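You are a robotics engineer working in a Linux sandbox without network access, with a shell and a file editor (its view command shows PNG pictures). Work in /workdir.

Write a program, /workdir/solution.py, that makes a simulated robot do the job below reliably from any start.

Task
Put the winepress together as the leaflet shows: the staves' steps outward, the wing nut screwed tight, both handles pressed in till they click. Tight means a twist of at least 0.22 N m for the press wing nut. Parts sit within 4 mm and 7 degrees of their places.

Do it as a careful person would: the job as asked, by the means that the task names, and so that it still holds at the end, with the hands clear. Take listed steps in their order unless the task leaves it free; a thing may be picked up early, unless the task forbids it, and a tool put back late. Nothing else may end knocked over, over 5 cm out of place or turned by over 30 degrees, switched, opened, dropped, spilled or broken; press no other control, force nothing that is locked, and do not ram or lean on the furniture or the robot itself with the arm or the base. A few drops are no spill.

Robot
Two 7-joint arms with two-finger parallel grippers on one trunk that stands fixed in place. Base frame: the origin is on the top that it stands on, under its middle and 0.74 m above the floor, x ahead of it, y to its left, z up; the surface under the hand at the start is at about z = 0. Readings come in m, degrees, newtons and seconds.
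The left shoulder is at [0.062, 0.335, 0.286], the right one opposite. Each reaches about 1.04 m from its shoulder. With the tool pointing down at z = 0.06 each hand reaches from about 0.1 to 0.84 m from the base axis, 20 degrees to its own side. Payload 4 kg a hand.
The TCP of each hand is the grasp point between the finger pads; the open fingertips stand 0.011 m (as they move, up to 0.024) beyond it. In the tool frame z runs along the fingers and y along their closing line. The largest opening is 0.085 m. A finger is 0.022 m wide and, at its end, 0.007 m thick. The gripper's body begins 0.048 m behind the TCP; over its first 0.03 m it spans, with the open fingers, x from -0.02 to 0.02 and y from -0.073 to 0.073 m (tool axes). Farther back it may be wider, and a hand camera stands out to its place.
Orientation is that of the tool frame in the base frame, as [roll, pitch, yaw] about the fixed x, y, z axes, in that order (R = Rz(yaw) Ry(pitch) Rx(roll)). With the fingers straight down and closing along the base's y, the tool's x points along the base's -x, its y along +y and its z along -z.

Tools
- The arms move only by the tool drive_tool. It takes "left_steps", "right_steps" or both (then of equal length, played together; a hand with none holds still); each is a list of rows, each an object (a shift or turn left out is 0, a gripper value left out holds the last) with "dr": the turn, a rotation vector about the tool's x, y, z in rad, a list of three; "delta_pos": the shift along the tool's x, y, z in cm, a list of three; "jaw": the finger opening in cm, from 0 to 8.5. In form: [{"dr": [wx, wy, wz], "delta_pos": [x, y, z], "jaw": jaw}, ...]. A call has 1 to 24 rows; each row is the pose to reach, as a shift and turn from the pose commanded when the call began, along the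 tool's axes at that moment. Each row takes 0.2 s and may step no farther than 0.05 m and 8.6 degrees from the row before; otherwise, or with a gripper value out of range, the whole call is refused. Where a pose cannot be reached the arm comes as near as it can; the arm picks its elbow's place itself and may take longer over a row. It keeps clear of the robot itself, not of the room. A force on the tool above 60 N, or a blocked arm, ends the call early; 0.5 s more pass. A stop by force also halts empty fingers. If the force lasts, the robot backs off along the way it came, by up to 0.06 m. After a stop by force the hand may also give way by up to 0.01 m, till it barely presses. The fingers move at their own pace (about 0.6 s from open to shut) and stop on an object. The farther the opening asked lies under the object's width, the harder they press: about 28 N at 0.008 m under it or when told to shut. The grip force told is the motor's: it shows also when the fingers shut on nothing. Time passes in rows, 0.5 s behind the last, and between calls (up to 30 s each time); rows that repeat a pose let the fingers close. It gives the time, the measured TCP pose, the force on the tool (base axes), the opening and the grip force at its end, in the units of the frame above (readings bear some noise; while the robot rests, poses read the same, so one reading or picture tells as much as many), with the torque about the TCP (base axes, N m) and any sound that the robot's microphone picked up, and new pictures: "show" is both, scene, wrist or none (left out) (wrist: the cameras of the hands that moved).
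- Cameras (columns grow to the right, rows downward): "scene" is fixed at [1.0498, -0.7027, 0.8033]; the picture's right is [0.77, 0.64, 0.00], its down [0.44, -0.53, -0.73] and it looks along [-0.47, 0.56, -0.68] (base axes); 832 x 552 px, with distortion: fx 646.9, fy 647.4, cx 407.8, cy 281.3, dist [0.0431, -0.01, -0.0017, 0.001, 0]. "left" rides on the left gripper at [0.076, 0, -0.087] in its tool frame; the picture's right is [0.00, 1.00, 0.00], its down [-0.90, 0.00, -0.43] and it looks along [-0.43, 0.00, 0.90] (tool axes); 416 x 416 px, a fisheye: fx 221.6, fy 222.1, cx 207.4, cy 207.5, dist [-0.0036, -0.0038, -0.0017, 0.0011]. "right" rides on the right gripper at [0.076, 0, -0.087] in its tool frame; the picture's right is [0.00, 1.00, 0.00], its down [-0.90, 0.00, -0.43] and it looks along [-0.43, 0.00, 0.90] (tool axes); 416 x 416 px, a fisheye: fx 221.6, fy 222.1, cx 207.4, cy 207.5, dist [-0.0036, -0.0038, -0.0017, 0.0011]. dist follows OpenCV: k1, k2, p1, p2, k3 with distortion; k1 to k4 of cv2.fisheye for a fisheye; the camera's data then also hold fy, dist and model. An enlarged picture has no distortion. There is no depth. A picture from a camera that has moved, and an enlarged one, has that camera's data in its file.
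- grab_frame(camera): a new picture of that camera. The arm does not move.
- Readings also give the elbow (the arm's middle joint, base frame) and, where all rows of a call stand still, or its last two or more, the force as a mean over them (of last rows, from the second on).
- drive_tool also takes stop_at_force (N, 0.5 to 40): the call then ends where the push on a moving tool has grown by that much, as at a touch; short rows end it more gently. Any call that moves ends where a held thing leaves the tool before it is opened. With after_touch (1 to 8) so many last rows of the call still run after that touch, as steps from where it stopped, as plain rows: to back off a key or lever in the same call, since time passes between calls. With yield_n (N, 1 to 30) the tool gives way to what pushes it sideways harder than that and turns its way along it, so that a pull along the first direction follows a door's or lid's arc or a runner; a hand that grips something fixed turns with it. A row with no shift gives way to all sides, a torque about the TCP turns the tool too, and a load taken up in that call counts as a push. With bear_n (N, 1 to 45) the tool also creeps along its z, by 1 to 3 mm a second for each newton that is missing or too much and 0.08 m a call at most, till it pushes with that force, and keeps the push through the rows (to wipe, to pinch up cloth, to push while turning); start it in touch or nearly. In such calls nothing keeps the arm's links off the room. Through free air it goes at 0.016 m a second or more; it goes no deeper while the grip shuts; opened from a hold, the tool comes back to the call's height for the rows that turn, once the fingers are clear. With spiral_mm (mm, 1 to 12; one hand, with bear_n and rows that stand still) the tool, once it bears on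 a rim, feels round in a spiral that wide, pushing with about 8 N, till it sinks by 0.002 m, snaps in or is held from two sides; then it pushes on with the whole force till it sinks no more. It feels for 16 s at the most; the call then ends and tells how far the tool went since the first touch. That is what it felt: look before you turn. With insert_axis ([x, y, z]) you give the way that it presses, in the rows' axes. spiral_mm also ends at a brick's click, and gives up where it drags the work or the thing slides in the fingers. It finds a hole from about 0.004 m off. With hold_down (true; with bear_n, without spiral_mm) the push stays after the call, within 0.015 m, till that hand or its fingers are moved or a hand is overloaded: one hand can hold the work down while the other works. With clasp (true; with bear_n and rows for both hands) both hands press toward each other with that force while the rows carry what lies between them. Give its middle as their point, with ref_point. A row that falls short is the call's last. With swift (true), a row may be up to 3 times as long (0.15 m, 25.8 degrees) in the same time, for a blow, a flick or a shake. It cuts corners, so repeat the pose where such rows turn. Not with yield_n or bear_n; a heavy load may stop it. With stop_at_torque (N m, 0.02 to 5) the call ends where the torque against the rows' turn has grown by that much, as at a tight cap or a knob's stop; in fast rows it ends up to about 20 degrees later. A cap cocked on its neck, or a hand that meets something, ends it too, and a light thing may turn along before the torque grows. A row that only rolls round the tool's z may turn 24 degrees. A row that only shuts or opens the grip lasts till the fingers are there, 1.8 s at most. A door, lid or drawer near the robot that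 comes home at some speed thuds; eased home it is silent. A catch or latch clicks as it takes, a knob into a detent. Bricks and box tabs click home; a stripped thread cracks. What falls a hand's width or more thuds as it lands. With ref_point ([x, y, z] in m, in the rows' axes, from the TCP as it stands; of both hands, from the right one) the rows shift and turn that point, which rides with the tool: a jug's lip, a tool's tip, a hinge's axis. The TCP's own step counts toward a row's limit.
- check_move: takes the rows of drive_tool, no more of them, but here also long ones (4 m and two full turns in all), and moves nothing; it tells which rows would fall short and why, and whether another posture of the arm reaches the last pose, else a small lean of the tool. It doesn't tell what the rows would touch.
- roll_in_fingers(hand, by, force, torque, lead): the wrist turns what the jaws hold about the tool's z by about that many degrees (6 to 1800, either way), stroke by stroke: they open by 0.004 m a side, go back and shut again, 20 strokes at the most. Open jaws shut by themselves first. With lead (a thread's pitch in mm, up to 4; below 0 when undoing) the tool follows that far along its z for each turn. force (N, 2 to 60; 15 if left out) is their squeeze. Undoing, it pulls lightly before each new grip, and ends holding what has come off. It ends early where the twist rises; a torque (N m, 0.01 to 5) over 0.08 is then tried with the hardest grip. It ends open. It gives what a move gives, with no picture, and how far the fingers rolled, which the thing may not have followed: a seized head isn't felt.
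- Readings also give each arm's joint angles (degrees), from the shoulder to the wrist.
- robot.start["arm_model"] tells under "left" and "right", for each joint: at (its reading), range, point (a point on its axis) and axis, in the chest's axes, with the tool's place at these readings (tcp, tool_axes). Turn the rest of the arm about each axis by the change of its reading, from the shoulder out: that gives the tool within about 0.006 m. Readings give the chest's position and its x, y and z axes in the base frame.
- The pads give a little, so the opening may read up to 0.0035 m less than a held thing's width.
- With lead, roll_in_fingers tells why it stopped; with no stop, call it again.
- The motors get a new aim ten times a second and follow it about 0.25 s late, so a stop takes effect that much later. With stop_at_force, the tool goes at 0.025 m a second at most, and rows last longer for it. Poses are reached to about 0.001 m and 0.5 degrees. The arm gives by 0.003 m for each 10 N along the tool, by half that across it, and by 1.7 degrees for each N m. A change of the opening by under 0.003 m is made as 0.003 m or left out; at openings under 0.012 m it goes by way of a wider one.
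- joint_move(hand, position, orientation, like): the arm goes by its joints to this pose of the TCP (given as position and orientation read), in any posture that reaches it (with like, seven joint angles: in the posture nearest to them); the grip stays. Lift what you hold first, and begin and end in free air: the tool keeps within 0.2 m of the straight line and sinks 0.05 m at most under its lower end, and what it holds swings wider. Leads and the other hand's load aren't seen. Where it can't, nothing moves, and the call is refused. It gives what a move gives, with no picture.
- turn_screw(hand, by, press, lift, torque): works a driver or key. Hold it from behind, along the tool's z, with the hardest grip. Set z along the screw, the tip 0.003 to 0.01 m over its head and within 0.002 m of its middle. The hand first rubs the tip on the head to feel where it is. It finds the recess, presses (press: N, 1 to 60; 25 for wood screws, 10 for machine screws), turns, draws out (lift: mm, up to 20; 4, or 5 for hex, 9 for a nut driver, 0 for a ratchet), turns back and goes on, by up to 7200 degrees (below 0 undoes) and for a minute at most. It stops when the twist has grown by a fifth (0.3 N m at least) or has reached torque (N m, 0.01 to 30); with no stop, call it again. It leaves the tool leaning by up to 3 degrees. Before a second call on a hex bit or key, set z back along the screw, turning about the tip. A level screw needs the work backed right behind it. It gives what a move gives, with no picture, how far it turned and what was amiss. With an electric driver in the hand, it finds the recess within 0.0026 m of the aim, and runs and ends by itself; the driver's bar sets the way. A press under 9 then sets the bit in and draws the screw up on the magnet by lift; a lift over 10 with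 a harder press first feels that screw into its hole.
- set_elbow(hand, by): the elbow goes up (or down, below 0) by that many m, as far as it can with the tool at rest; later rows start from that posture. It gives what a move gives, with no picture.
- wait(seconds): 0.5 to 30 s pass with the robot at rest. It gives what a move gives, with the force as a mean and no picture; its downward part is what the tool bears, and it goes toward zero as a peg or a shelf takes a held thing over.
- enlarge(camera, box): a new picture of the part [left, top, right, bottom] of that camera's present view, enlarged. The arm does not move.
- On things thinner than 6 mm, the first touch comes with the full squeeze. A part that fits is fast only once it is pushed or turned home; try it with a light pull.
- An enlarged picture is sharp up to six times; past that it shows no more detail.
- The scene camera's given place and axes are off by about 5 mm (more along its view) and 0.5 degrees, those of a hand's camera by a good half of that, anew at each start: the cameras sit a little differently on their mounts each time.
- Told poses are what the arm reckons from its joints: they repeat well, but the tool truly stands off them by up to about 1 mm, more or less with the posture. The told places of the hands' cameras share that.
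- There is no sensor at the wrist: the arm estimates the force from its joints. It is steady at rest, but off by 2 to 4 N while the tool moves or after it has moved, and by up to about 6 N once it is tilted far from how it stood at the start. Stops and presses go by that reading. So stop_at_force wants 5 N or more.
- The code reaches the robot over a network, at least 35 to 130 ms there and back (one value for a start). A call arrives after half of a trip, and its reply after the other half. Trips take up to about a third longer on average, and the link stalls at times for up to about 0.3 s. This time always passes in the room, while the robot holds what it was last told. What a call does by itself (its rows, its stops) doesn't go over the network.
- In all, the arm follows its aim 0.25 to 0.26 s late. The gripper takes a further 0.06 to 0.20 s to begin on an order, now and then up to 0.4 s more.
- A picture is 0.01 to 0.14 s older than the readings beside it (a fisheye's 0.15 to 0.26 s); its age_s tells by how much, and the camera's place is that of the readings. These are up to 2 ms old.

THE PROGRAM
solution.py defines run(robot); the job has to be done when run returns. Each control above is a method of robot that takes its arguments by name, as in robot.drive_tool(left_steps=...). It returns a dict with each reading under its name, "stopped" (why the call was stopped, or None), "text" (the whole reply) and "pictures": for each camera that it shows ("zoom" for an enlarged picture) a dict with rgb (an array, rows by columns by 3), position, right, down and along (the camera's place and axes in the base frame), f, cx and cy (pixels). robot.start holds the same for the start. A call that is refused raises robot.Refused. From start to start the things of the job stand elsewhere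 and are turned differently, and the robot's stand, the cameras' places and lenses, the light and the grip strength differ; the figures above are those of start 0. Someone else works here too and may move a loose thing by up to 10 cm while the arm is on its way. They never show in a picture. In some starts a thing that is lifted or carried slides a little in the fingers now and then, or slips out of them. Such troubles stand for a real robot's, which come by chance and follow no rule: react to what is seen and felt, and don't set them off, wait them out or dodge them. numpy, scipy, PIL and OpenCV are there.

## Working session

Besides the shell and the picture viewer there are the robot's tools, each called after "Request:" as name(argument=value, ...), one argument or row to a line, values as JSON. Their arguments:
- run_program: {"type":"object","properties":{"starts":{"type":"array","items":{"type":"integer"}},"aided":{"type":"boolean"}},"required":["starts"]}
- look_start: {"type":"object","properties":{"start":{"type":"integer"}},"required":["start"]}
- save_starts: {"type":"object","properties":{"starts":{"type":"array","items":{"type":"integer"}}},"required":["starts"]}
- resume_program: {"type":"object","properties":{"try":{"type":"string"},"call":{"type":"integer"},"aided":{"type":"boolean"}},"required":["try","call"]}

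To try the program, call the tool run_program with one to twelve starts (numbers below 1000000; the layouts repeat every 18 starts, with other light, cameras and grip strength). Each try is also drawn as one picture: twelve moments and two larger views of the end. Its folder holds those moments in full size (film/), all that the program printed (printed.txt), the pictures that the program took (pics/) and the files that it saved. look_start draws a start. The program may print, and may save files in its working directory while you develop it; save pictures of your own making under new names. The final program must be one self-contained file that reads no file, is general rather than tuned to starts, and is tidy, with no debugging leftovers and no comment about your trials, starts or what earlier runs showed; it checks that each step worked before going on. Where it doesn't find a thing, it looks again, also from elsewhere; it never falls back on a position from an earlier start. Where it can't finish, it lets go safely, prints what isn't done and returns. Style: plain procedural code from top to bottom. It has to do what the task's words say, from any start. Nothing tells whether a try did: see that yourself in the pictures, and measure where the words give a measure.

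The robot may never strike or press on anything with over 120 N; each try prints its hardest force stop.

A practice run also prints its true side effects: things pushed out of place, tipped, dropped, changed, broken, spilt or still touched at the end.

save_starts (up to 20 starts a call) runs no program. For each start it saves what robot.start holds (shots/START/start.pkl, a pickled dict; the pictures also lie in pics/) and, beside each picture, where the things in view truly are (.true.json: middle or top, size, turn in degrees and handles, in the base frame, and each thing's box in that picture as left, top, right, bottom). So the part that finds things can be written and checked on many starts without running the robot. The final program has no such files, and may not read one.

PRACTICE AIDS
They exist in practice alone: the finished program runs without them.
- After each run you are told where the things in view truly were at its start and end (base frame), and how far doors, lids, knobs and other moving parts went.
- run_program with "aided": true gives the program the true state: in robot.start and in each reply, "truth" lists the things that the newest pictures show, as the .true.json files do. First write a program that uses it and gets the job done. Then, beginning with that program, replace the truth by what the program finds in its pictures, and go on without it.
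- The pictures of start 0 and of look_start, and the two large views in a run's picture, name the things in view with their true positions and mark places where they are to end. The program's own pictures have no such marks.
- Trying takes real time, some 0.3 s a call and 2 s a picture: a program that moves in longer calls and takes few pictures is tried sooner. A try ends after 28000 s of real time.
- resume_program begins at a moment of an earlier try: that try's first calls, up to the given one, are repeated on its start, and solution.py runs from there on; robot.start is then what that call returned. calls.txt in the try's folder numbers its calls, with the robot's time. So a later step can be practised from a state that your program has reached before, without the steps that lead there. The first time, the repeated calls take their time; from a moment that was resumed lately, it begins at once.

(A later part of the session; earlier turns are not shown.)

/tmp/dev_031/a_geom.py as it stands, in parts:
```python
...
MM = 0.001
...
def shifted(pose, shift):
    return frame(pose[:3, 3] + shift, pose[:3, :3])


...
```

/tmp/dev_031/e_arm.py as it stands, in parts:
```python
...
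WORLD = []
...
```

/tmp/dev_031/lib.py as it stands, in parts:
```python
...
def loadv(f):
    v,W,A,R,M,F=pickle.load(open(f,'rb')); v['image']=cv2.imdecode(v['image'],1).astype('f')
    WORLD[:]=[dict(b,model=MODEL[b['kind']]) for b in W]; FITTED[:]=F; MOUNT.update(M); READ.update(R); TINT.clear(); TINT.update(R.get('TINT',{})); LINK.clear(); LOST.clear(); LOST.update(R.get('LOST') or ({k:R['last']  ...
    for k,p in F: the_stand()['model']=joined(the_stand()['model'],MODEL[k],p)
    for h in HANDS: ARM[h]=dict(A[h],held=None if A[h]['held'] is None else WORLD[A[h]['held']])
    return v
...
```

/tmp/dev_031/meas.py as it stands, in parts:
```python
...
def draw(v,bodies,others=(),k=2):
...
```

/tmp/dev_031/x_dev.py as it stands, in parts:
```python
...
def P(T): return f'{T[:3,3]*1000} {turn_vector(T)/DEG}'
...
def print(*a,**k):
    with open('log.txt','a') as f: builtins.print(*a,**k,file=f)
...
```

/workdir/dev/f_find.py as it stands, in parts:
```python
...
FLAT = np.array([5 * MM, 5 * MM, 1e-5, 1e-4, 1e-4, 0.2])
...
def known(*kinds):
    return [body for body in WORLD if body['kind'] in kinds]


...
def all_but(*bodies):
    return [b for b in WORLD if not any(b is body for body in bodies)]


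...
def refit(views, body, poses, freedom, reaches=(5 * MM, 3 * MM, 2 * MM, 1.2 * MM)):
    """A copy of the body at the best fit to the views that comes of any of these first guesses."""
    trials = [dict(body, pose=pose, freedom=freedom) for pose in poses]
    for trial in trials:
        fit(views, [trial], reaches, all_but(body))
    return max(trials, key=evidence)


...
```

```bash
cd /workdir/runs/032_start3; ls | head -50; grep -v "^      " log.txt | cut -c1-260 | head -120
```

```text
calls.txt
d001_0_sight.jpg
d002_0_watch.jpg
d003_0_watch.jpg
d004_0_watch.jpg
d005_0_watch.jpg
d006_0_watch.jpg
d007_0_watch.jpg
d008_0_seat.jpg
d009_0_seat.jpg
d010_1_sight.jpg
d011_1_watch.jpg
d012_1_watch.jpg
d013_1_watch.jpg
d014_1_watch.jpg
d015_1_watch.jpg
d016_1_watch.jpg
d017_1_seat.jpg
d018_1_seat.jpg
d019_2_sight.jpg
d020_2_watch.jpg
d021_2_watch.jpg
d022_2_watch.jpg
d023_2_watch.jpg
d024_2_watch.jpg
d025_2_watch.jpg
d026_2_seat.jpg
d027_2_seat.jpg
d028_3_sight.jpg
d029_3_watch.jpg
d030_3_watch.jpg
d031_3_watch.jpg
d032_3_watch.jpg
d033_3_watch.jpg
d034_3_watch.jpg
d035_3_seat.jpg
d036_3_seat.jpg
d037_4_sight.jpg
d038_4_watch.jpg
d039_4_watch.jpg
d040_4_study.jpg
d041_4_study.jpg
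d042_4_study.jpg
d043_4_study.jpg
d044_4_watch.jpg
d045_4_watch.jpg
d046_4_watch.jpg
d047_4_watch.jpg
d048_4_sight.jpg
d049_4_watch.jpg
world [56s #47 291r] stand(434,7,-0;87,0|0.98) mat(512,279,0;1,0|0.79) rack(509,-306,0;-0,0|0.51) leaflet(311,17,-0;-4,0|0.73) tub(319,-581,0;0,0|0.92) collar(314,-270,0;-0,1|1.25) nut(645,419,8;106,0|1.23) plate(433,-409,8;-0,0|1.22) block(465,-209,9;-1,1|1.1
== 0 stave [56s #47 291r]
  sight [100s #50 312r] True [ 0.6   0.98 -0.  ] [ 0.    0.   -0.54] z 8.0 tilt 0 0.92
  take [100s #50 312r] right [ 561.7  -417.54  113.11] cost 1.2 crowd 0.0 lean 0,0 w 11 jaw 23 
  watch [107s #57 327r] [ 2.15  0.59 -1.39] [-0.61  0.71  1.71] st [0. 0.] 0.0 stave=0.90/288
  watch [112s #61 344r] [-1.61  0.59 -1.3 ] [-0.9  -0.69 -2.54] st [-0.05  0.03] -0.0 stave=0.93/288 stand=0.97/923
  watch [114s #64 351r] [-0.91  0.8   1.42] [ 0.56 -0.05 -0.73] st [-0.38  0.44] 0.0 stave=0.97/297 stand=0.98/599
  push [119s #67 366r] True [-0.13 -0.15  0.99] F [-0.5 -1.2  5.8] o 0.0109 q [ 39  41  -7  78   5  60 -87]
  seat [121s #71 375r] True [-0.55 -0.03  0.71] [-0.08  0.32 -0.29] st [ 0.33 -0.22] stave=0.97/346 stand=0.98/482
== 1 stave [121s #71 375r]
  sight [128s #74 387r] True [ 0.88 -0.53 -0.  ] [0.   0.   0.47] z 8.0 tilt 0 0.94
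  take [128s #74 387r] right [ 562.48 -195.1   113.11] cost 1.1 crowd 0.0 lean 0,0 w 11 jaw 23 
  watch [136s #81 408r] [ 0.55 -0.84 -0.58] [ 0.84 -0.03  0.86] st [0. 0.] 0.0 stave=0.98/294
  watch [142s #88 429r] [ 0.73 -0.57 -1.01] [ 0.29 -0.13  0.99] st [0.23 0.09] -0.0 stave=0.94/310 stand=0.93/1287
  watch [144s #91 436r] [-0.38  0.39  0.05] [-0.61  0.19  0.06] st [-0.12 -0.53] 0.0 stave=0.95/254 stand=0.96/856
  push [166s #95 504r] True [3.9  0.01 0.15] F [-9.2 -0.8  7.4] o 0.0112 q [ 19  48 -39  77  30  66  44]
  seat [169s #99 513r] True [0.18 0.05 0.98] [ 0.04 -0.45 -0.56] st [ 0.46 -0.66] stave=0.97/302 stand=0.96/737
== 2 stave [169s #99 513r]
  sight [178s #103 532r] True [ 0.47  0.91 -0.  ] [ 0.    0.   -0.57] z 8.0 tilt 0 0.95
  take [178s #103 533r] right [ 561.94 -249.6   113.11] cost 1.2 crowd 0.0 lean 0,0 w 11 jaw 23 
  watch [186s #110 550r] [ 0.78  0.16 -1.68] [-0.6  -0.1   1.39] st [0. 0.] 0.0 stave=0.95/285
  watch [194s #117 577r] [-0.84  2.2  -0.23] [-0.83 -0.53 -0.34] st [0.32 0.15] -0.0 stave=0.96/301 stand=0.92/1623
  watch [196s #120 585r] [ 0.51 -0.82 -0.87] [ 1.01  0.42 -0.4 ] st [ 0.01 -0.3 ] 0.0 stave=0.96/252 stand=0.95/1090
  push [200s #122 599r] True [0.33 0.21 1.78] F [-1.1 -1.9  8.3] o 0.0109 q [ 38  41 -14  80  10  60 -56]
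  seat [202s #126 607r] True [-0.    0.63  0.69] [ 0.18  0.2  -0.39] st [-0.44  0.21] stave=0.98/269 stand=0.96/862
== 3 stave [202s #126 607r]
  sight [209s #130 619r] True [ 0.44 -0.79 -0.  ] [-0.    0.    0.73] z 8.0 tilt 0 0.94
  take [209s #130 619r] right [ 632.03 -195.53  113.11] cost 1.1 crowd 0.0 lean 0,0 w 11 jaw 23 
  watch [217s #137 641r] [ 0.13 -0.09 -0.72] [ 0.3  -0.15  0.49] st [0. 0.] 0.0 stave=0.98/291
  watch [221s #142 659r] [ 0.49  0.49 -0.41] [ 0.05 -0.24 -0.73] st [0.45 0.27] -0.1 stave=0.94/316 stand=0.92/1656
  watch [223s #145 667r] [ 0.24 -0.24  0.02] [-0.08  0.27  0.05] st [-0.21 -0.2 ] 0.0 stave=0.94/242 stand=0.94/1093
  push [227s #147 677r] True [0.3  0.27 1.12] F [-1.6 -1.1  6.2] o 0.0109 q [ 21  42 -28  83  21  61  15]
  seat [230s #151 686r] True [0.35 0.49 0.75] [ 0.43 -0.01 -0.02] st [0.39 0.32] stave=0.90/251 stand=0.97/884
== 4 stave [230s #151 687r]
  sight [238s #154 708r] True [ 0.59  1.11 -0.  ] [ 0.    0.   -0.22] z 8.0 tilt 0 0.93
  take [238s #154 708r] right [ 561.93 -305.42  113.11] cost 1.1 crowd 0.0 lean 0,0 w 11 jaw 23 
  watch [246s #161 726r] [ 2.38  0.54 -0.54] [-0.56  0.76  1.17] st [0. 0.] 0.0 stave=0.93/286
DROP 4 stave [253s #165 746r] [438.1  -17.21 241.09] low 191 r 24
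Trying again: dropped on purpose.
world [258s #185 1703r] stave(488,-110,8;72,94|0.93) {}
  study [455s #198 1864r] [ 487.69 -110.14    7.82] up [-1.    0.02 -0.07] low -0.2 0.86
  take [455s #198 1922r] right [ 496.72 -131.49   27.5 ] cost 7.9 crowd 0.0 lean 42,53 w 24 jaw 36 RELAY
  watch [499s #206 2027r] [-0.37 -0.39 -1.14] [-0.4   0.78 -0.94] st [0. 0.] 0.0 stave=0.87/224
  watch [508s #212 2061r] [1.76 0.77 0.74] [ 0.97 -0.6   0.65] st [0. 0.] 0.0 stave=0.95/250
  sight [521s #220 2103r] True [-0.49 -0.79 -0.49] [ 0.06 -0.26 -0.24] z 8.0 tilt 0 1.00
  take [521s #220 2103r] right [ 381.4  -203.28  113.11] cost 1.0 crowd 0.0 lean 0,0 w 11 jaw 23 
  watch [529s #227 2128r] [ 1.03 -0.16 -0.49] [ 0.6  -0.08  0.11] st [0. 0.] 0.0 stave=0.97/292
  watch [536s #234 2153r] [ 1.3   0.6  -1.22] [-0.5  -0.6  -0.38] st [0.25 0.01] 0.0 stave=0.93/302 stand=0.91/2115
  watch [538s #237 2163r] [-0.47 -0.19  0.19] [ 0.33  0.34 -0.83] st [-0.18 -0.4 ] 0.0 stave=0.91/206 stand=0.92/1265
  push [542s #239 2174r] True [0.09 0.61 1.89] F [-2.9 -1.6  8. ] o 0.0109 q [ 33  40 -26  86  19  59 -32]
  seat [544s #243 2183r] True [ 0.06 -1.01  1.56] [-0.3   0.11 -1.48] st [0.08 0.19] stave=0.98/242 stand=0.95/996
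== 5 stave [544s #243 2183r]
  sight [551s #247 2200r] True [ 1.1  -9.85 -0.  ] [ 0.    0.   -6.81] z 8.0 tilt 0 0.83
  take [551s #247 2200r] right [ 632.6  -260.18  113.11] cost 1.1 crowd 0.0 lean 0,0 w 11 jaw 23 
  watch [559s #254 2222r] [-1.99  1.07  0.16] [-0.4  -0.59 -0.5 ] st [0. 0.] 0.0 stave=0.91/281
Trying again: the stave slipped out of the fingers.
world [568s #274 2993r]  {'stave': 1}
world [568s #286 4933r] stave(448,-258,60;-10,14|0.98) {}
  study [897s #300 5060r] [ 448.04 -257.78   58.4 ] up [0.24 0.   0.97] low 7.8 0.88
  take [897s #300 5060r] right [ 431.91 -255.19  111.13] cost 1.9 crowd 0.0 lean 14,0 w 11 jaw 23 
  watch [931s #308 5121r] [-1.74 -0.63  1.14] [0.46 0.06 0.72] st [0. 0.] 0.0 stave=0.95/302
  watch [938s #314 5140r] [ 1.94  1.27 -2.19] [-0.55 -0.41  0.16] st [ 0.21 -0.01] -0.0 stave=0.91/296 stand=0.91/1613
  watch [939s #317 5146r] [0.42 0.15 0.48] [ 0.28  0.35 -0.86] st [ 0.08 -0.07] 0.1 stave=0.95/199 stand=0.93/1115
  push [943s #319 5157r] True [ 0.5  -0.12  1.16] F [-1.9 -1.5  6.4] o 0.0109 q [ 18  39 -31  89  23  58 -22]
  seat [946s #323 5164r] False [ 0.42 -0.69  3.25] [-1.52 -0.14 -0.34] st [-0.21  0.07] stave=0.96/213 stand=0.94/878
  seat [952s #332 5180r] True [0.11 0.35 0.88] [ 0.21  0.3  -0.29] st [0.06 0.19] stave=0.93/380 stand=0.91/2246
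== 6 stave [952s #332 5180r]
  sight [960s #335 5192r] False [0. 0. 0.] [0. 0. 0.] z 8.0 tilt 0 0.24
Trying again: the stave is not where it was seen.
world [1017s #365 5728r]  {'stave': 1}
world [1017s #375 6400r]  {'stave': 1}
  sight [1234s #378 6451r] False [0. 0. 0.] [0. 0. 0.] z 8.0 tilt 0 0.18
Trying again: the stave is not where it was seen.
Stopped: test time is up. Not done: stave, stave, stave, stave, wide hoop, narrow hoop, press plate, press block, press block, thrust collar, wing nut, handle, handle.
END [1291s #398 6676r] 6 stand [434.16   6.6   -0.  ] [ 0.    0.   86.42]
    stave r 54.9 z 36.7 tilt 0.3 yaw -36.3;    stave r 55.6 z 37.0 tilt 0.5 yaw -72.6;    stave r 55.5 z 36.7 tilt 0.3 yaw -0.4;    stave r 55.8 z 36.7 tilt 0.4 yaw -108.0;    stave r 55.5 z 37.6 tilt 0.3 yaw 34.5;    stave r 55.6 z 36.9 tilt 0.4 yaw -144.3;
```

```bash
cd /workdir/runs/032_start3; ls | grep -E "_(5|6)_" | head -100; grep -n "^world" log.txt | head -1 | cut -c1-900; sed -n '/^== 5/,$p' log.txt | cut -c1-220 | head -60
```

```text
d057_5_sight.jpg
d058_5_watch.jpg
d059_5_watch.jpg
d060_5_study.jpg
d061_5_study.jpg
d062_5_study.jpg
d063_5_study.jpg
d064_5_watch.jpg
d065_5_watch.jpg
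d066_5_watch.jpg
d067_5_watch.jpg
d068_5_watch.jpg
d069_5_watch.jpg
d070_5_seat.jpg
d071_5_seat.jpg
d072_5_seat.jpg
d073_5_seat.jpg
d074_5_seat.jpg
d075_6_sight.jpg
d076_6_study_bad.jpg
d077_6_study_bad.jpg
d078_6_study_bad.jpg
d079_6_study_bad.jpg
d080_6_sight.jpg
d081_6_study_bad.jpg
d082_6_study_bad.jpg
d083_6_study_bad.jpg
d084_6_study_bad.jpg
v0247_5_sight_right.pkl
v0253_5_watch_right.pkl
v0254_5_watch_scene.pkl
v0260_5_find_press_left.pkl
v0261_5_find_press_right.pkl
v0262_5_find_press_scene.pkl
v0263_5_tile_views_right.pkl
v0264_5_tile_views_scene.pkl
v0265_5_tile_views_left.pkl
v0266_5_tile_views_scene.pkl
v0267_5_tile_views_right.pkl
v0268_5_tile_views_scene.pkl
v0269_5_tile_views_left.pkl
v0270_5_tile_views_scene.pkl
v0271_5_tile_views_right.pkl
v0272_5_tile_views_scene.pkl
v0273_5_tile_views_left.pkl
v0274_5_tile_views_scene.pkl
v0275_5_tile_views_right.pkl
v0276_5_tile_views_scene.pkl
v0277_5_tile_views_left.pkl
v0278_5_tile_views_scene.pkl
v0279_5_tile_views_right.pkl
v0280_5_tile_views_scene.pkl
v0281_5_tile_views_left.pkl
v0282_5_tile_views_scene.pkl
v0283_5_tile_views_right.pkl
v0284_5_tile_views_scene.pkl
v0285_5_tile_views_left.pkl
v0286_5_tile_views_scene.pkl
v0289_5_study_right.pkl
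v0292_5_study_right.pkl
v0295_5_study_right.pkl
v0300_5_study_right.pkl
v0307_5_watch_right.pkl
v0308_5_watch_scene.pkl
v0313_5_watch_scene.pkl
v0314_5_watch_left.pkl
v0316_5_watch_right.pkl
v0317_5_watch_scene.pkl
v0322_5_seen_seated_right.pkl
v0323_5_seen_seated_scene.pkl
v0327_5_find_press_left.pkl
v0328_5_find_press_right.pkl
v0329_5_find_press_scene.pkl
v0330_5_seen_seated_left.pkl
v0331_5_seen_seated_right.pkl
v0332_5_seen_seated_scene.pkl
v0335_6_sight_right.pkl
v0338_6_study_right.pkl
v0341_6_study_right.pkl
v0344_6_study_right.pkl
v0349_6_study_right.pkl
v0353_6_find_press_left.pkl
v0354_6_find_press_right.pkl
v0355_6_find_press_scene.pkl
v0356_6_tile_views_right.pkl
v0357_6_tile_views_scene.pkl
v0358_6_tile_views_right.pkl
v0359_6_tile_views_scene.pkl
v0360_6_tile_views_right.pkl
v0361_6_tile_views_scene.pkl
v0362_6_tile_views_right.pkl
v0363_6_tile_views_scene.pkl
v0364_6_tile_views_right.pkl
v0365_6_tile_views_scene.pkl
v0366_6_tile_views_right.pkl
v0367_6_tile_views_scene.pkl
v0368_6_tile_views_right.pkl
v0369_6_tile_views_scene.pkl
v0370_6_tile_views_right.pkl
v0371_6_tile_views_scene.pkl
1:world [56s #47 291r] stand(434,7,-0;87,0|0.98) mat(512,279,0;1,0|0.79) rack(509,-306,0;-0,0|0.51) leaflet(311,17,-0;-4,0|0.73) tub(319,-581,0;0,0|0.92) collar(314,-270,0;-0,1|1.25) nut(645,419,8;106,0|1.23) plate(433,-409,8;-0,0|1.22) block(465,-209,9;-1,1|1.17) handle(420,231,16;-102,84|1.10) wide(597,225,8;-89,0|1.08) narrow(425,332,9;91,0|1.06) block(508,-297,8;74,2|1.06) handle(426,203,17;-6,85|1.06) {}
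== 5 stave [544s #243 2183r]
  sight [551s #247 2200r] True [ 1.1  -9.85 -0.  ] [ 0.    0.   -6.81] z 8.0 tilt 0 0.83
  take [551s #247 2200r] right [ 632.6  -260.18  113.11] cost 1.1 crowd 0.0 lean 0,0 w 11 jaw 23 
  watch [559s #254 2222r] [-1.99  1.07  0.16] [-0.4  -0.59 -0.5 ] st [0. 0.] 0.0 stave=0.91/281
      [561s #255 2233r] go r [508.4 -95.9 145.6] F [-0.6 -1.2 -0.5] Tz 0.0 o 0.0 stopped in row 7 (right hand): the held thing left the tool; 
Trying again: the stave slipped out of the fingers.
world [568s #274 2993r]  {'stave': 1}
world [568s #286 4933r] stave(448,-258,60;-10,14|0.98) {}
  study [897s #300 5060r] [ 448.04 -257.78   58.4 ] up [0.24 0.   0.97] low 7.8 0.88
  take [897s #300 5060r] right [ 431.91 -255.19  111.13] cost 1.9 crowd 0.0 lean 14,0 w 11 jaw 23 
  watch [931s #308 5121r] [-1.74 -0.63  1.14] [0.46 0.06 0.72] st [0. 0.] 0.0 stave=0.95/302
  watch [938s #314 5140r] [ 1.94  1.27 -2.19] [-0.55 -0.41  0.16] st [ 0.21 -0.01] -0.0 stave=0.91/296 stand=0.91/1613
  watch [939s #317 5146r] [0.42 0.15 0.48] [ 0.28  0.35 -0.86] st [ 0.08 -0.07] 0.1 stave=0.95/199 stand=0.93/1115
  push [943s #319 5157r] True [ 0.5  -0.12  1.16] F [-1.9 -1.5  6.4] o 0.0109 q [ 18  39 -31  89  23  58 -22]
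  seat [946s #323 5164r] False [ 0.42 -0.69  3.25] [-1.52 -0.14 -0.34] st [-0.21  0.07] stave=0.96/213 stand=0.94/878
  seat [952s #332 5180r] True [0.11 0.35 0.88] [ 0.21  0.3  -0.29] st [0.06 0.19] stave=0.93/380 stand=0.91/2246
== 6 stave [952s #332 5180r]
  sight [960s #335 5192r] False [0. 0. 0.] [0. 0. 0.] z 8.0 tilt 0 0.24
Trying again: the stave is not where it was seen.
world [1017s #365 5728r]  {'stave': 1}
world [1017s #375 6400r]  {'stave': 1}
  sight [1234s #378 6451r] False [0. 0. 0.] [0. 0. 0.] z 8.0 tilt 0 0.18
Trying again: the stave is not where it was seen.
Stopped: test time is up. Not done: stave, stave, stave, stave, wide hoop, narrow hoop, press plate, press block, press block, thrust collar, wing nut, handle, handle.
END [1291s #398 6676r] 6 stand [434.16   6.6   -0.  ] [ 0.    0.   86.42]
    stave r 54.9 z 36.7 tilt 0.3 yaw -36.3;    stave r 55.6 z 37.0 tilt 0.5 yaw -72.6;    stave r 55.5 z 36.7 tilt 0.3 yaw -0.4;    stave r 55.8 z 36.7 tilt 0.4 yaw -108.0;    stave r 55.5 z 37.6 tilt 0.3 yaw 34.5;    st
```

```bash
cd /workdir/runs/032_start3; ls film; python3 -c "
import cv2,glob,numpy as np
fs=sorted(glob.glob('film/*'))
ims=[cv2.imread(f) for f in fs[:12]]
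print(ims[0].shape)
ims=[cv2.resize(i,(554,368)) for i in ims]
cv2.imwrite('/workdir/pics/m.png',np.vstack([np.hstack(ims[i:i+3]) for i in range(0,12,3)]))"
```

```text
00_0s.png
01_40s.png
02_60s.png
03_105s.png
04_135s.png
05_208s.png
06_288s.png
07_491s.png
08_641s.png
09_941s.png
10_1138s.png
11_1292s.png
(400, 640, 3)
```

View /workdir/pics/m.png

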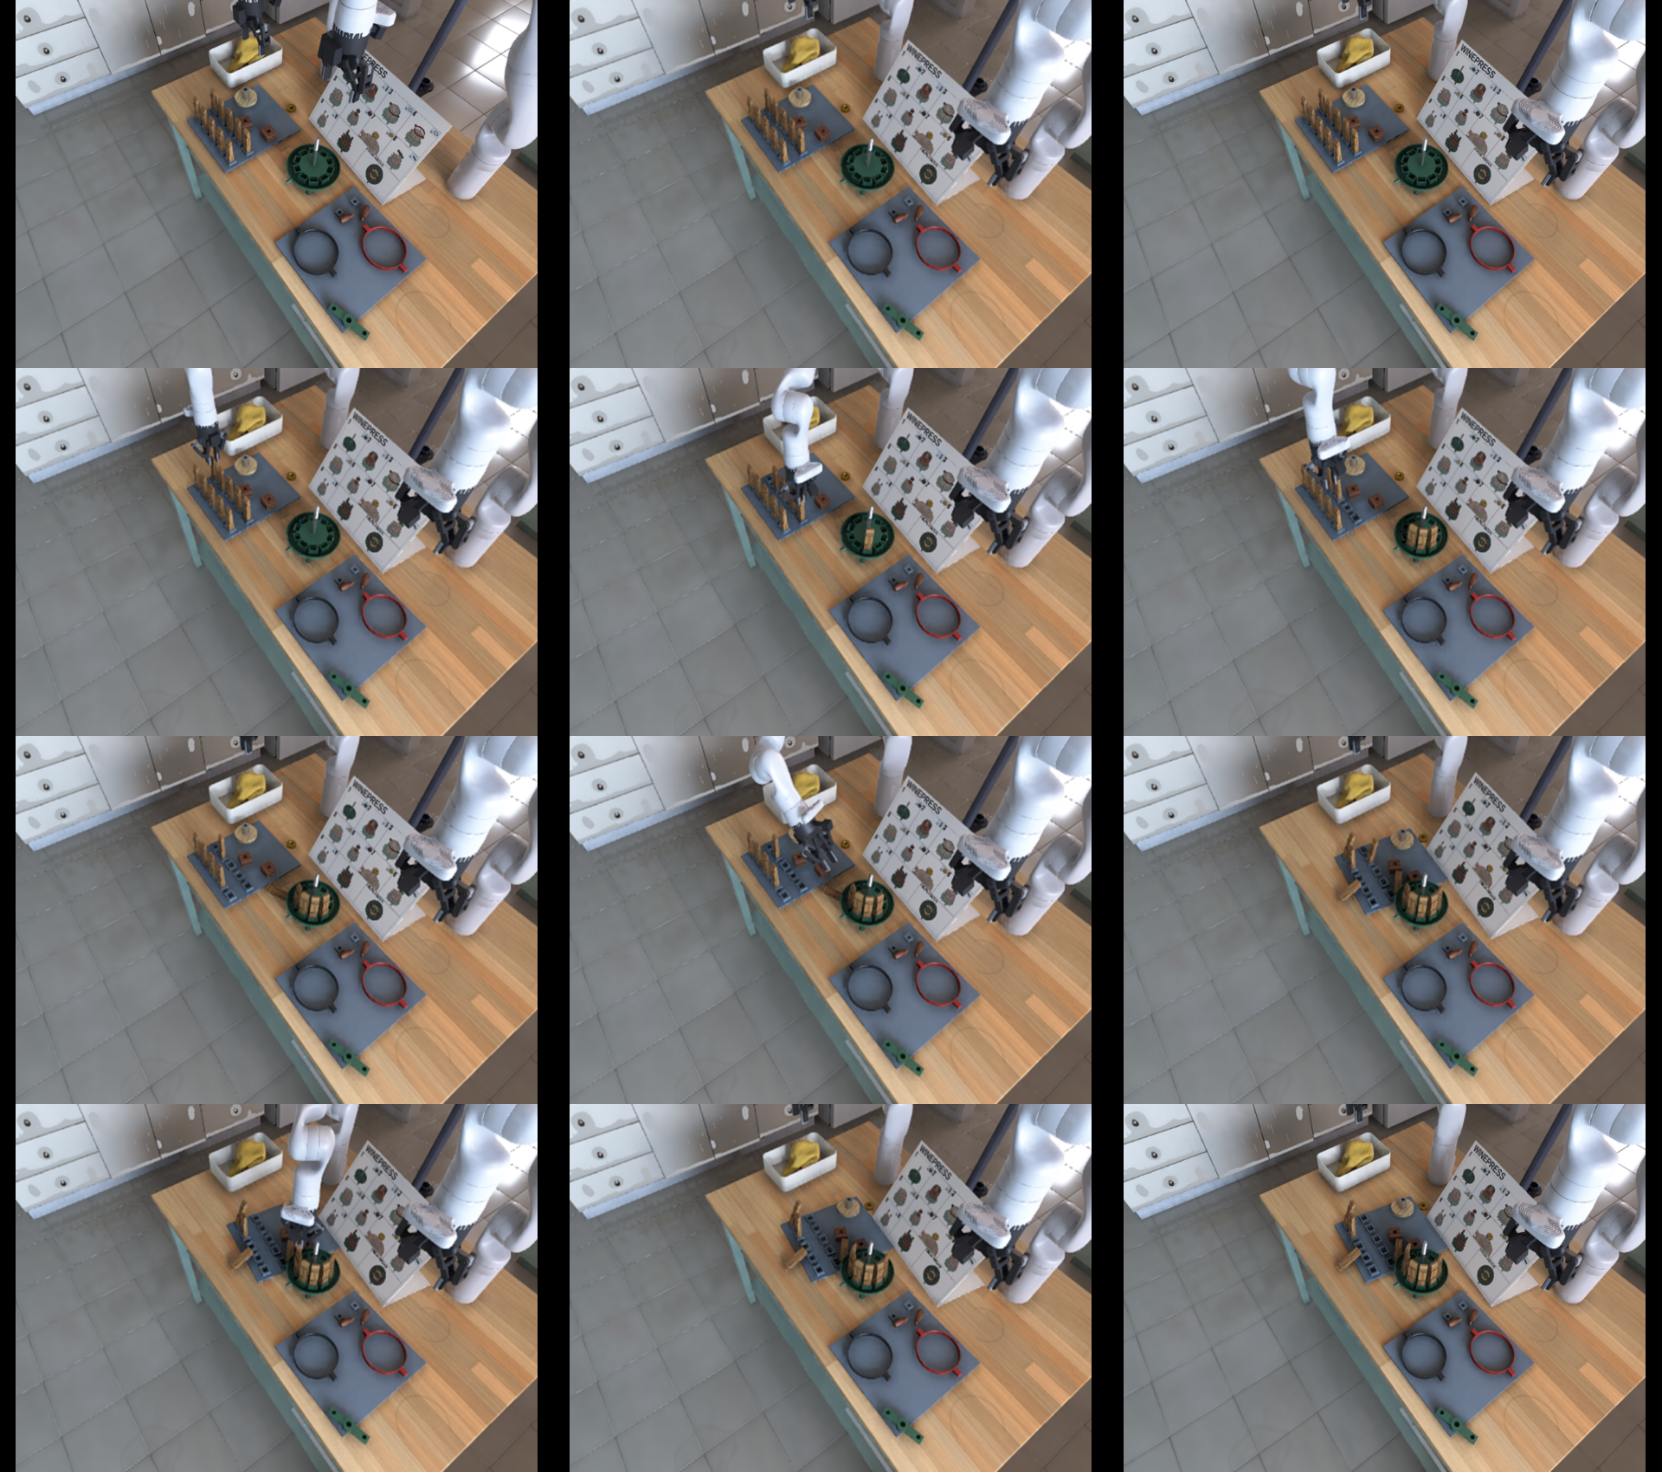

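```bash
cd /workdir/runs/032_start3; python3 -c "
exec(open('/workdir/dev/lib.py').read())
import glob
fs=sorted(glob.glob('v02[0-6]*.pkl'))
fs=[f for f in fs if 205<=int(f[1:5])<=264]
print(fs)
sel=[f for f in fs if int(f[1:5]) in (220,226,227,247,253,254,263,264)]
ims=[]
for f in sel:
    v=loadv(f); im=draw(v,[b for b in WORLD if b['kind'] in ('rack','stave','block','plate')],WORLD); ims.append(cv2.putText(cv2.resize(im,(450,450)),f[:14],(5,20),0,.6,(0,255,255),2))
while len(ims)%4: ims.append(ims[0]*0)
cv2.imwrite('/workdir/pics/m.png',np.vstack([np.hstack(ims[i:i+4]) for i in range(0,len(ims),4)]))"; sed -n '195,256p' calls.txt | cut -c1-120
```

```text
['v0205_4_watch_right.pkl', 'v0206_4_watch_scene.pkl', 'v0211_4_watch_right.pkl', 'v0212_4_watch_scene.pkl', 'v0220_4_sight_right.pkl', 'v0226_4_watch_right.pkl', 'v0227_4_watch_scene.pkl', 'v0233_4_watch_scene.pkl', 'v0234_4_watch_left.pkl', 'v0236_4_watch_right.pkl', 'v0237_4_watch_scene.pkl', 'v0242_4_seen_seated_right.pkl', 'v0243_4_seen_seated_scene.pkl', 'v0247_5_sight_right.pkl', 'v0253_5_watch_right.pkl', 'v0254_5_watch_scene.pkl', 'v0260_5_find_press_left.pkl', 'v0261_5_find_press_right.pkl', 'v0262_5_find_press_scene.pkl', 'v0263_5_tile_views_right.pkl', 'v0264_5_tile_views_scene.pkl']
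195 450.4 s enlarge
196 454.5 s drive_tool
197 455.4 s drive_tool
198 455.5 s enlarge
199 490.7 s drive_tool
200 492.1 s drive_tool
201 494.7 s drive_tool
202 495.9 s drive_tool
203 497.8 s drive_tool
204 499.4 s drive_tool
205 499.5 s enlarge
206 499.6 s enlarge
207 501.2 s drive_tool
208 506.6 s drive_tool
209 507.4 s drive_tool
210 508.3 s drive_tool
211 508.4 s enlarge
212 508.5 s enlarge
213 509.6 s drive_tool
214 511.3 s drive_tool
215 512.7 s drive_tool
216 514.0 s drive_tool
217 515.3 s drive_tool
218 520.1 s drive_tool
219 521.1 s drive_tool
220 521.2 s enlarge
221 522.9 s drive_tool
222 523.9 s drive_tool
223 526.5 s drive_tool
224 527.6 s drive_tool
225 529.2 s drive_tool
226 529.3 s enlarge
227 529.4 s enlarge
228 530.9 s drive_tool
229 532.0 s drive_tool
230 533.3 s drive_tool
231 534.8 s drive_tool
232 536.0 s drive_tool
233 536.0 s enlarge
234 536.1 s enlarge
235 537.8 s drive_tool
236 537.9 s enlarge
237 538.0 s enlarge
238 539.3 s drive_tool
239 541.9 s drive_tool
240 543.2 s drive_tool
241 544.4 s drive_tool
242 544.5 s enlarge
243 544.6 s enlarge
244 546.7 s drive_tool
245 549.6 s drive_tool
246 550.8 s drive_tool
247 550.9 s enlarge
248 552.6 s drive_tool
249 553.6 s drive_tool
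250 556.1 s drive_tool
251 557.1 s drive_tool
252 558.9 s drive_tool
253 559.0 s enlarge
254 559.1 s enlarge
255 561.1 s drive_tool
256 562.2 s drive_tool
```

View /workdir/pics/m.png

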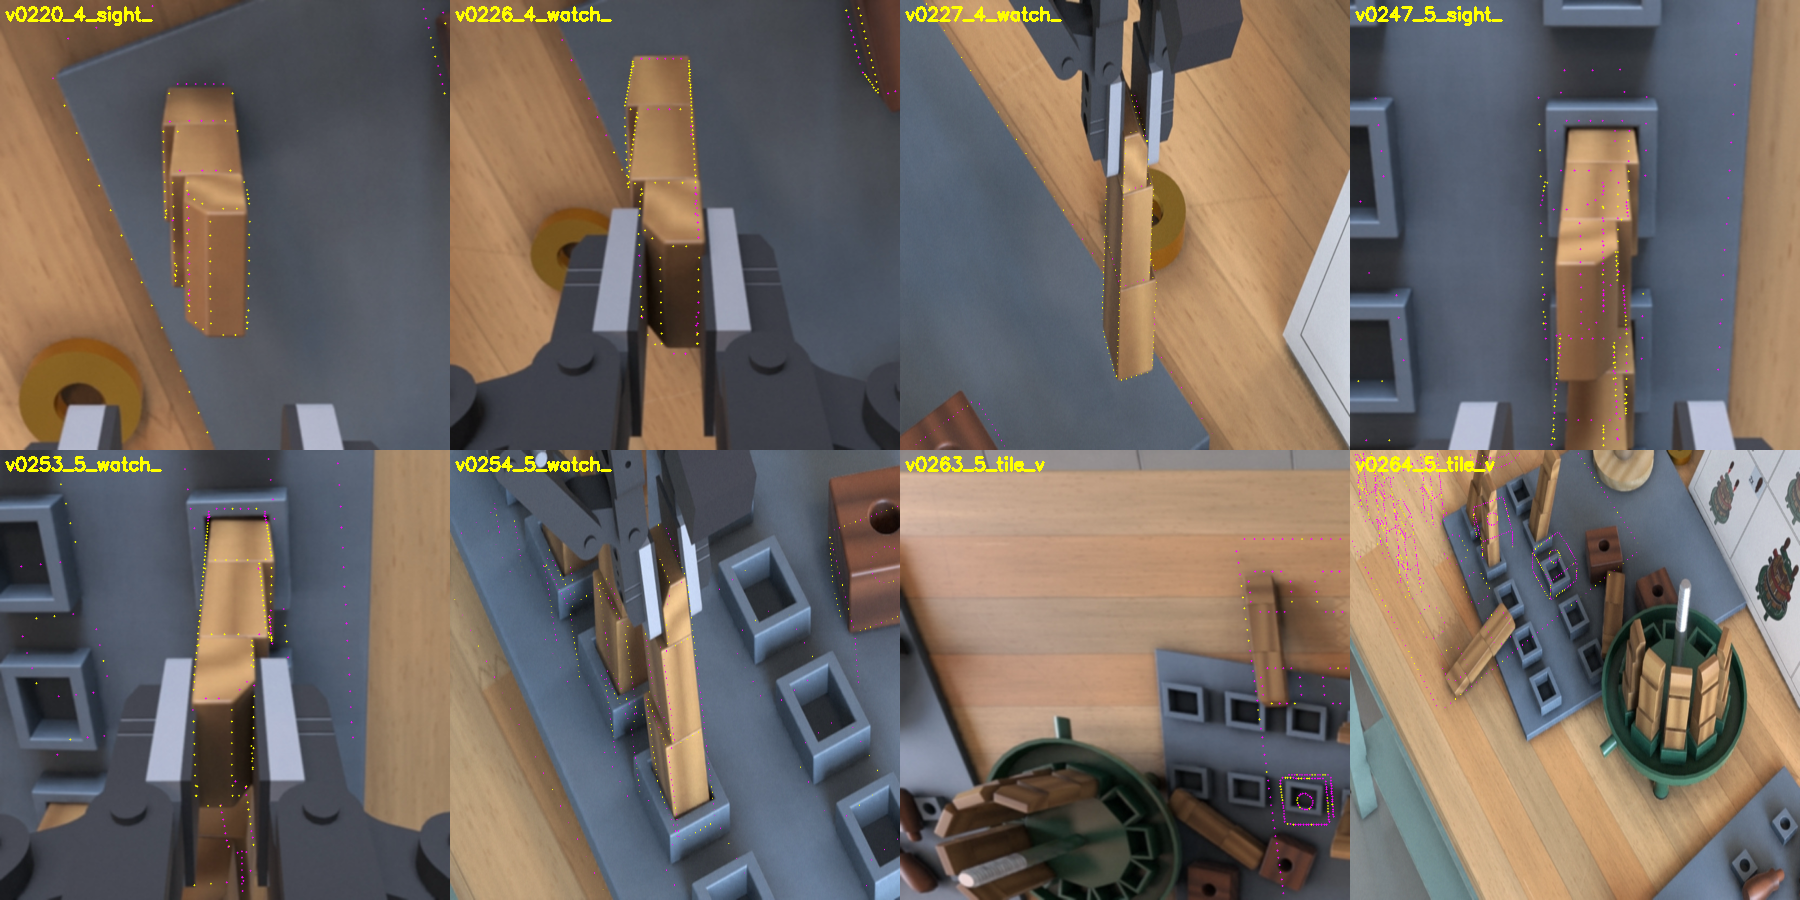

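```bash
cd /workdir/runs/032_start3; cat > /tmp/t.py <<'E'
exec(open('/workdir/dev/lib.py').read())
ims=[]
for f in ['v0154_4_sight_right.pkl','v0205_4_watch_right.pkl','v0206_4_watch_scene.pkl','v0211_4_watch_right.pkl','v0212_4_watch_scene.pkl','v0220_4_sight_right.pkl','v0247_5_sight_right.pkl']:
    v=loadv(f); rack=known('rack')[0]
    t=refit([v],rack,[shifted(rack['pose'],(x*MM,y*MM,0)) for x in(-5,0,5) for y in (-10,-5,0,5)],FLAT)
    print(f,P(t['pose']),P(rack['pose']),t['support'],t['shown'])
    im=draw(v,[t],all_but(rack)); ims.append(cv2.putText(cv2.resize(im,(450,450)),f[:14],(5,20),0,.6,(0,255,255),2))
ims.append(cv2.resize(cv2.imread('d057_5_sight.jpg'),(450,450)))
cv2.imwrite('/workdir/pics/m.png',np.vstack([np.hstack(ims[i:i+4]) for i in range(0,len(ims),4)]))
E
python3 /tmp/t.py; sed -n '/^DROP 4/,/^== 5/p' log.txt | cut -c1-200
```

```text
v0154_4_sight_right.pkl [ 509.26 -305.56    0.  ] [ 0.   -0.   -0.51] [ 509.45 -306.43    0.  ] [-0.   -0.   -0.13] 0.8666666666666667 30
v0205_4_watch_right.pkl [ 509.45 -315.84    0.  ] [-0.   -0.   -0.85] [ 509.45 -306.43    0.  ] [-0.   -0.   -0.13] 1.0 5
v0206_4_watch_scene.pkl [ 509.54 -315.24    0.  ] [-0.   -0.   -0.98] [ 509.45 -306.43    0.  ] [-0.   -0.   -0.13] 0.9997447885382879 27
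v0211_4_watch_right.pkl [ 510.58 -316.71    0.  ] [-0.   -0.   -1.06] [ 509.45 -306.43    0.  ] [-0.   -0.   -0.13] 0.9444444444444444 18
v0212_4_watch_scene.pkl [ 505.24 -313.5     0.  ] [-0.   -0.   -0.11] [ 509.45 -306.43    0.  ] [-0.   -0.   -0.13] 1.0 8
v0220_4_sight_right.pkl [ 509.53 -314.52    0.  ] [-0.   -0.   -0.41] [ 509.45 -306.43    0.  ] [-0.   -0.   -0.13] 1.0 21
v0247_5_sight_right.pkl [ 512.44 -312.76    0.  ] [-0.   -0.    0.46] [ 509.45 -306.43    0.  ] [-0.   -0.   -0.13] 0.5988056420042102 53
DROP 4 stave [253s #165 746r] [438.1  -17.21 241.09] low 191 r 24
Trying again: dropped on purpose.
world [258s #185 1703r] stave(488,-110,8;72,94|0.93) {}
  study [455s #198 1864r] [ 487.69 -110.14    7.82] up [-1.    0.02 -0.07] low -0.2 0.86
  take [455s #198 1922r] right [ 496.72 -131.49   27.5 ] cost 7.9 crowd 0.0 lean 42,53 w 24 jaw 36 RELAY
  watch [499s #206 2027r] [-0.37 -0.39 -1.14] [-0.4   0.78 -0.94] st [0. 0.] 0.0 stave=0.87/224
  watch [508s #212 2061r] [1.76 0.77 0.74] [ 0.97 -0.6   0.65] st [0. 0.] 0.0 stave=0.95/250
  sight [521s #220 2103r] True [-0.49 -0.79 -0.49] [ 0.06 -0.26 -0.24] z 8.0 tilt 0 1.00
  take [521s #220 2103r] right [ 381.4  -203.28  113.11] cost 1.0 crowd 0.0 lean 0,0 w 11 jaw 23 
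  watch [529s #227 2128r] [ 1.03 -0.16 -0.49] [ 0.6  -0.08  0.11] st [0. 0.] 0.0 stave=0.97/292
  watch [536s #234 2153r] [ 1.3   0.6  -1.22] [-0.5  -0.6  -0.38] st [0.25 0.01] 0.0 stave=0.93/302 stand=0.91/2115
  watch [538s #237 2163r] [-0.47 -0.19  0.19] [ 0.33  0.34 -0.83] st [-0.18 -0.4 ] 0.0 stave=0.91/206 stand=0.92/1265
  push [542s #239 2174r] True [0.09 0.61 1.89] F [-2.9 -1.6  8. ] o 0.0109 q [ 33  40 -26  86  19  59 -32]
  seat [544s #243 2183r] True [ 0.06 -1.01  1.56] [-0.3   0.11 -1.48] st [0.08 0.19] stave=0.98/242 stand=0.95/996
== 5 stave [544s #243 2183r]
```

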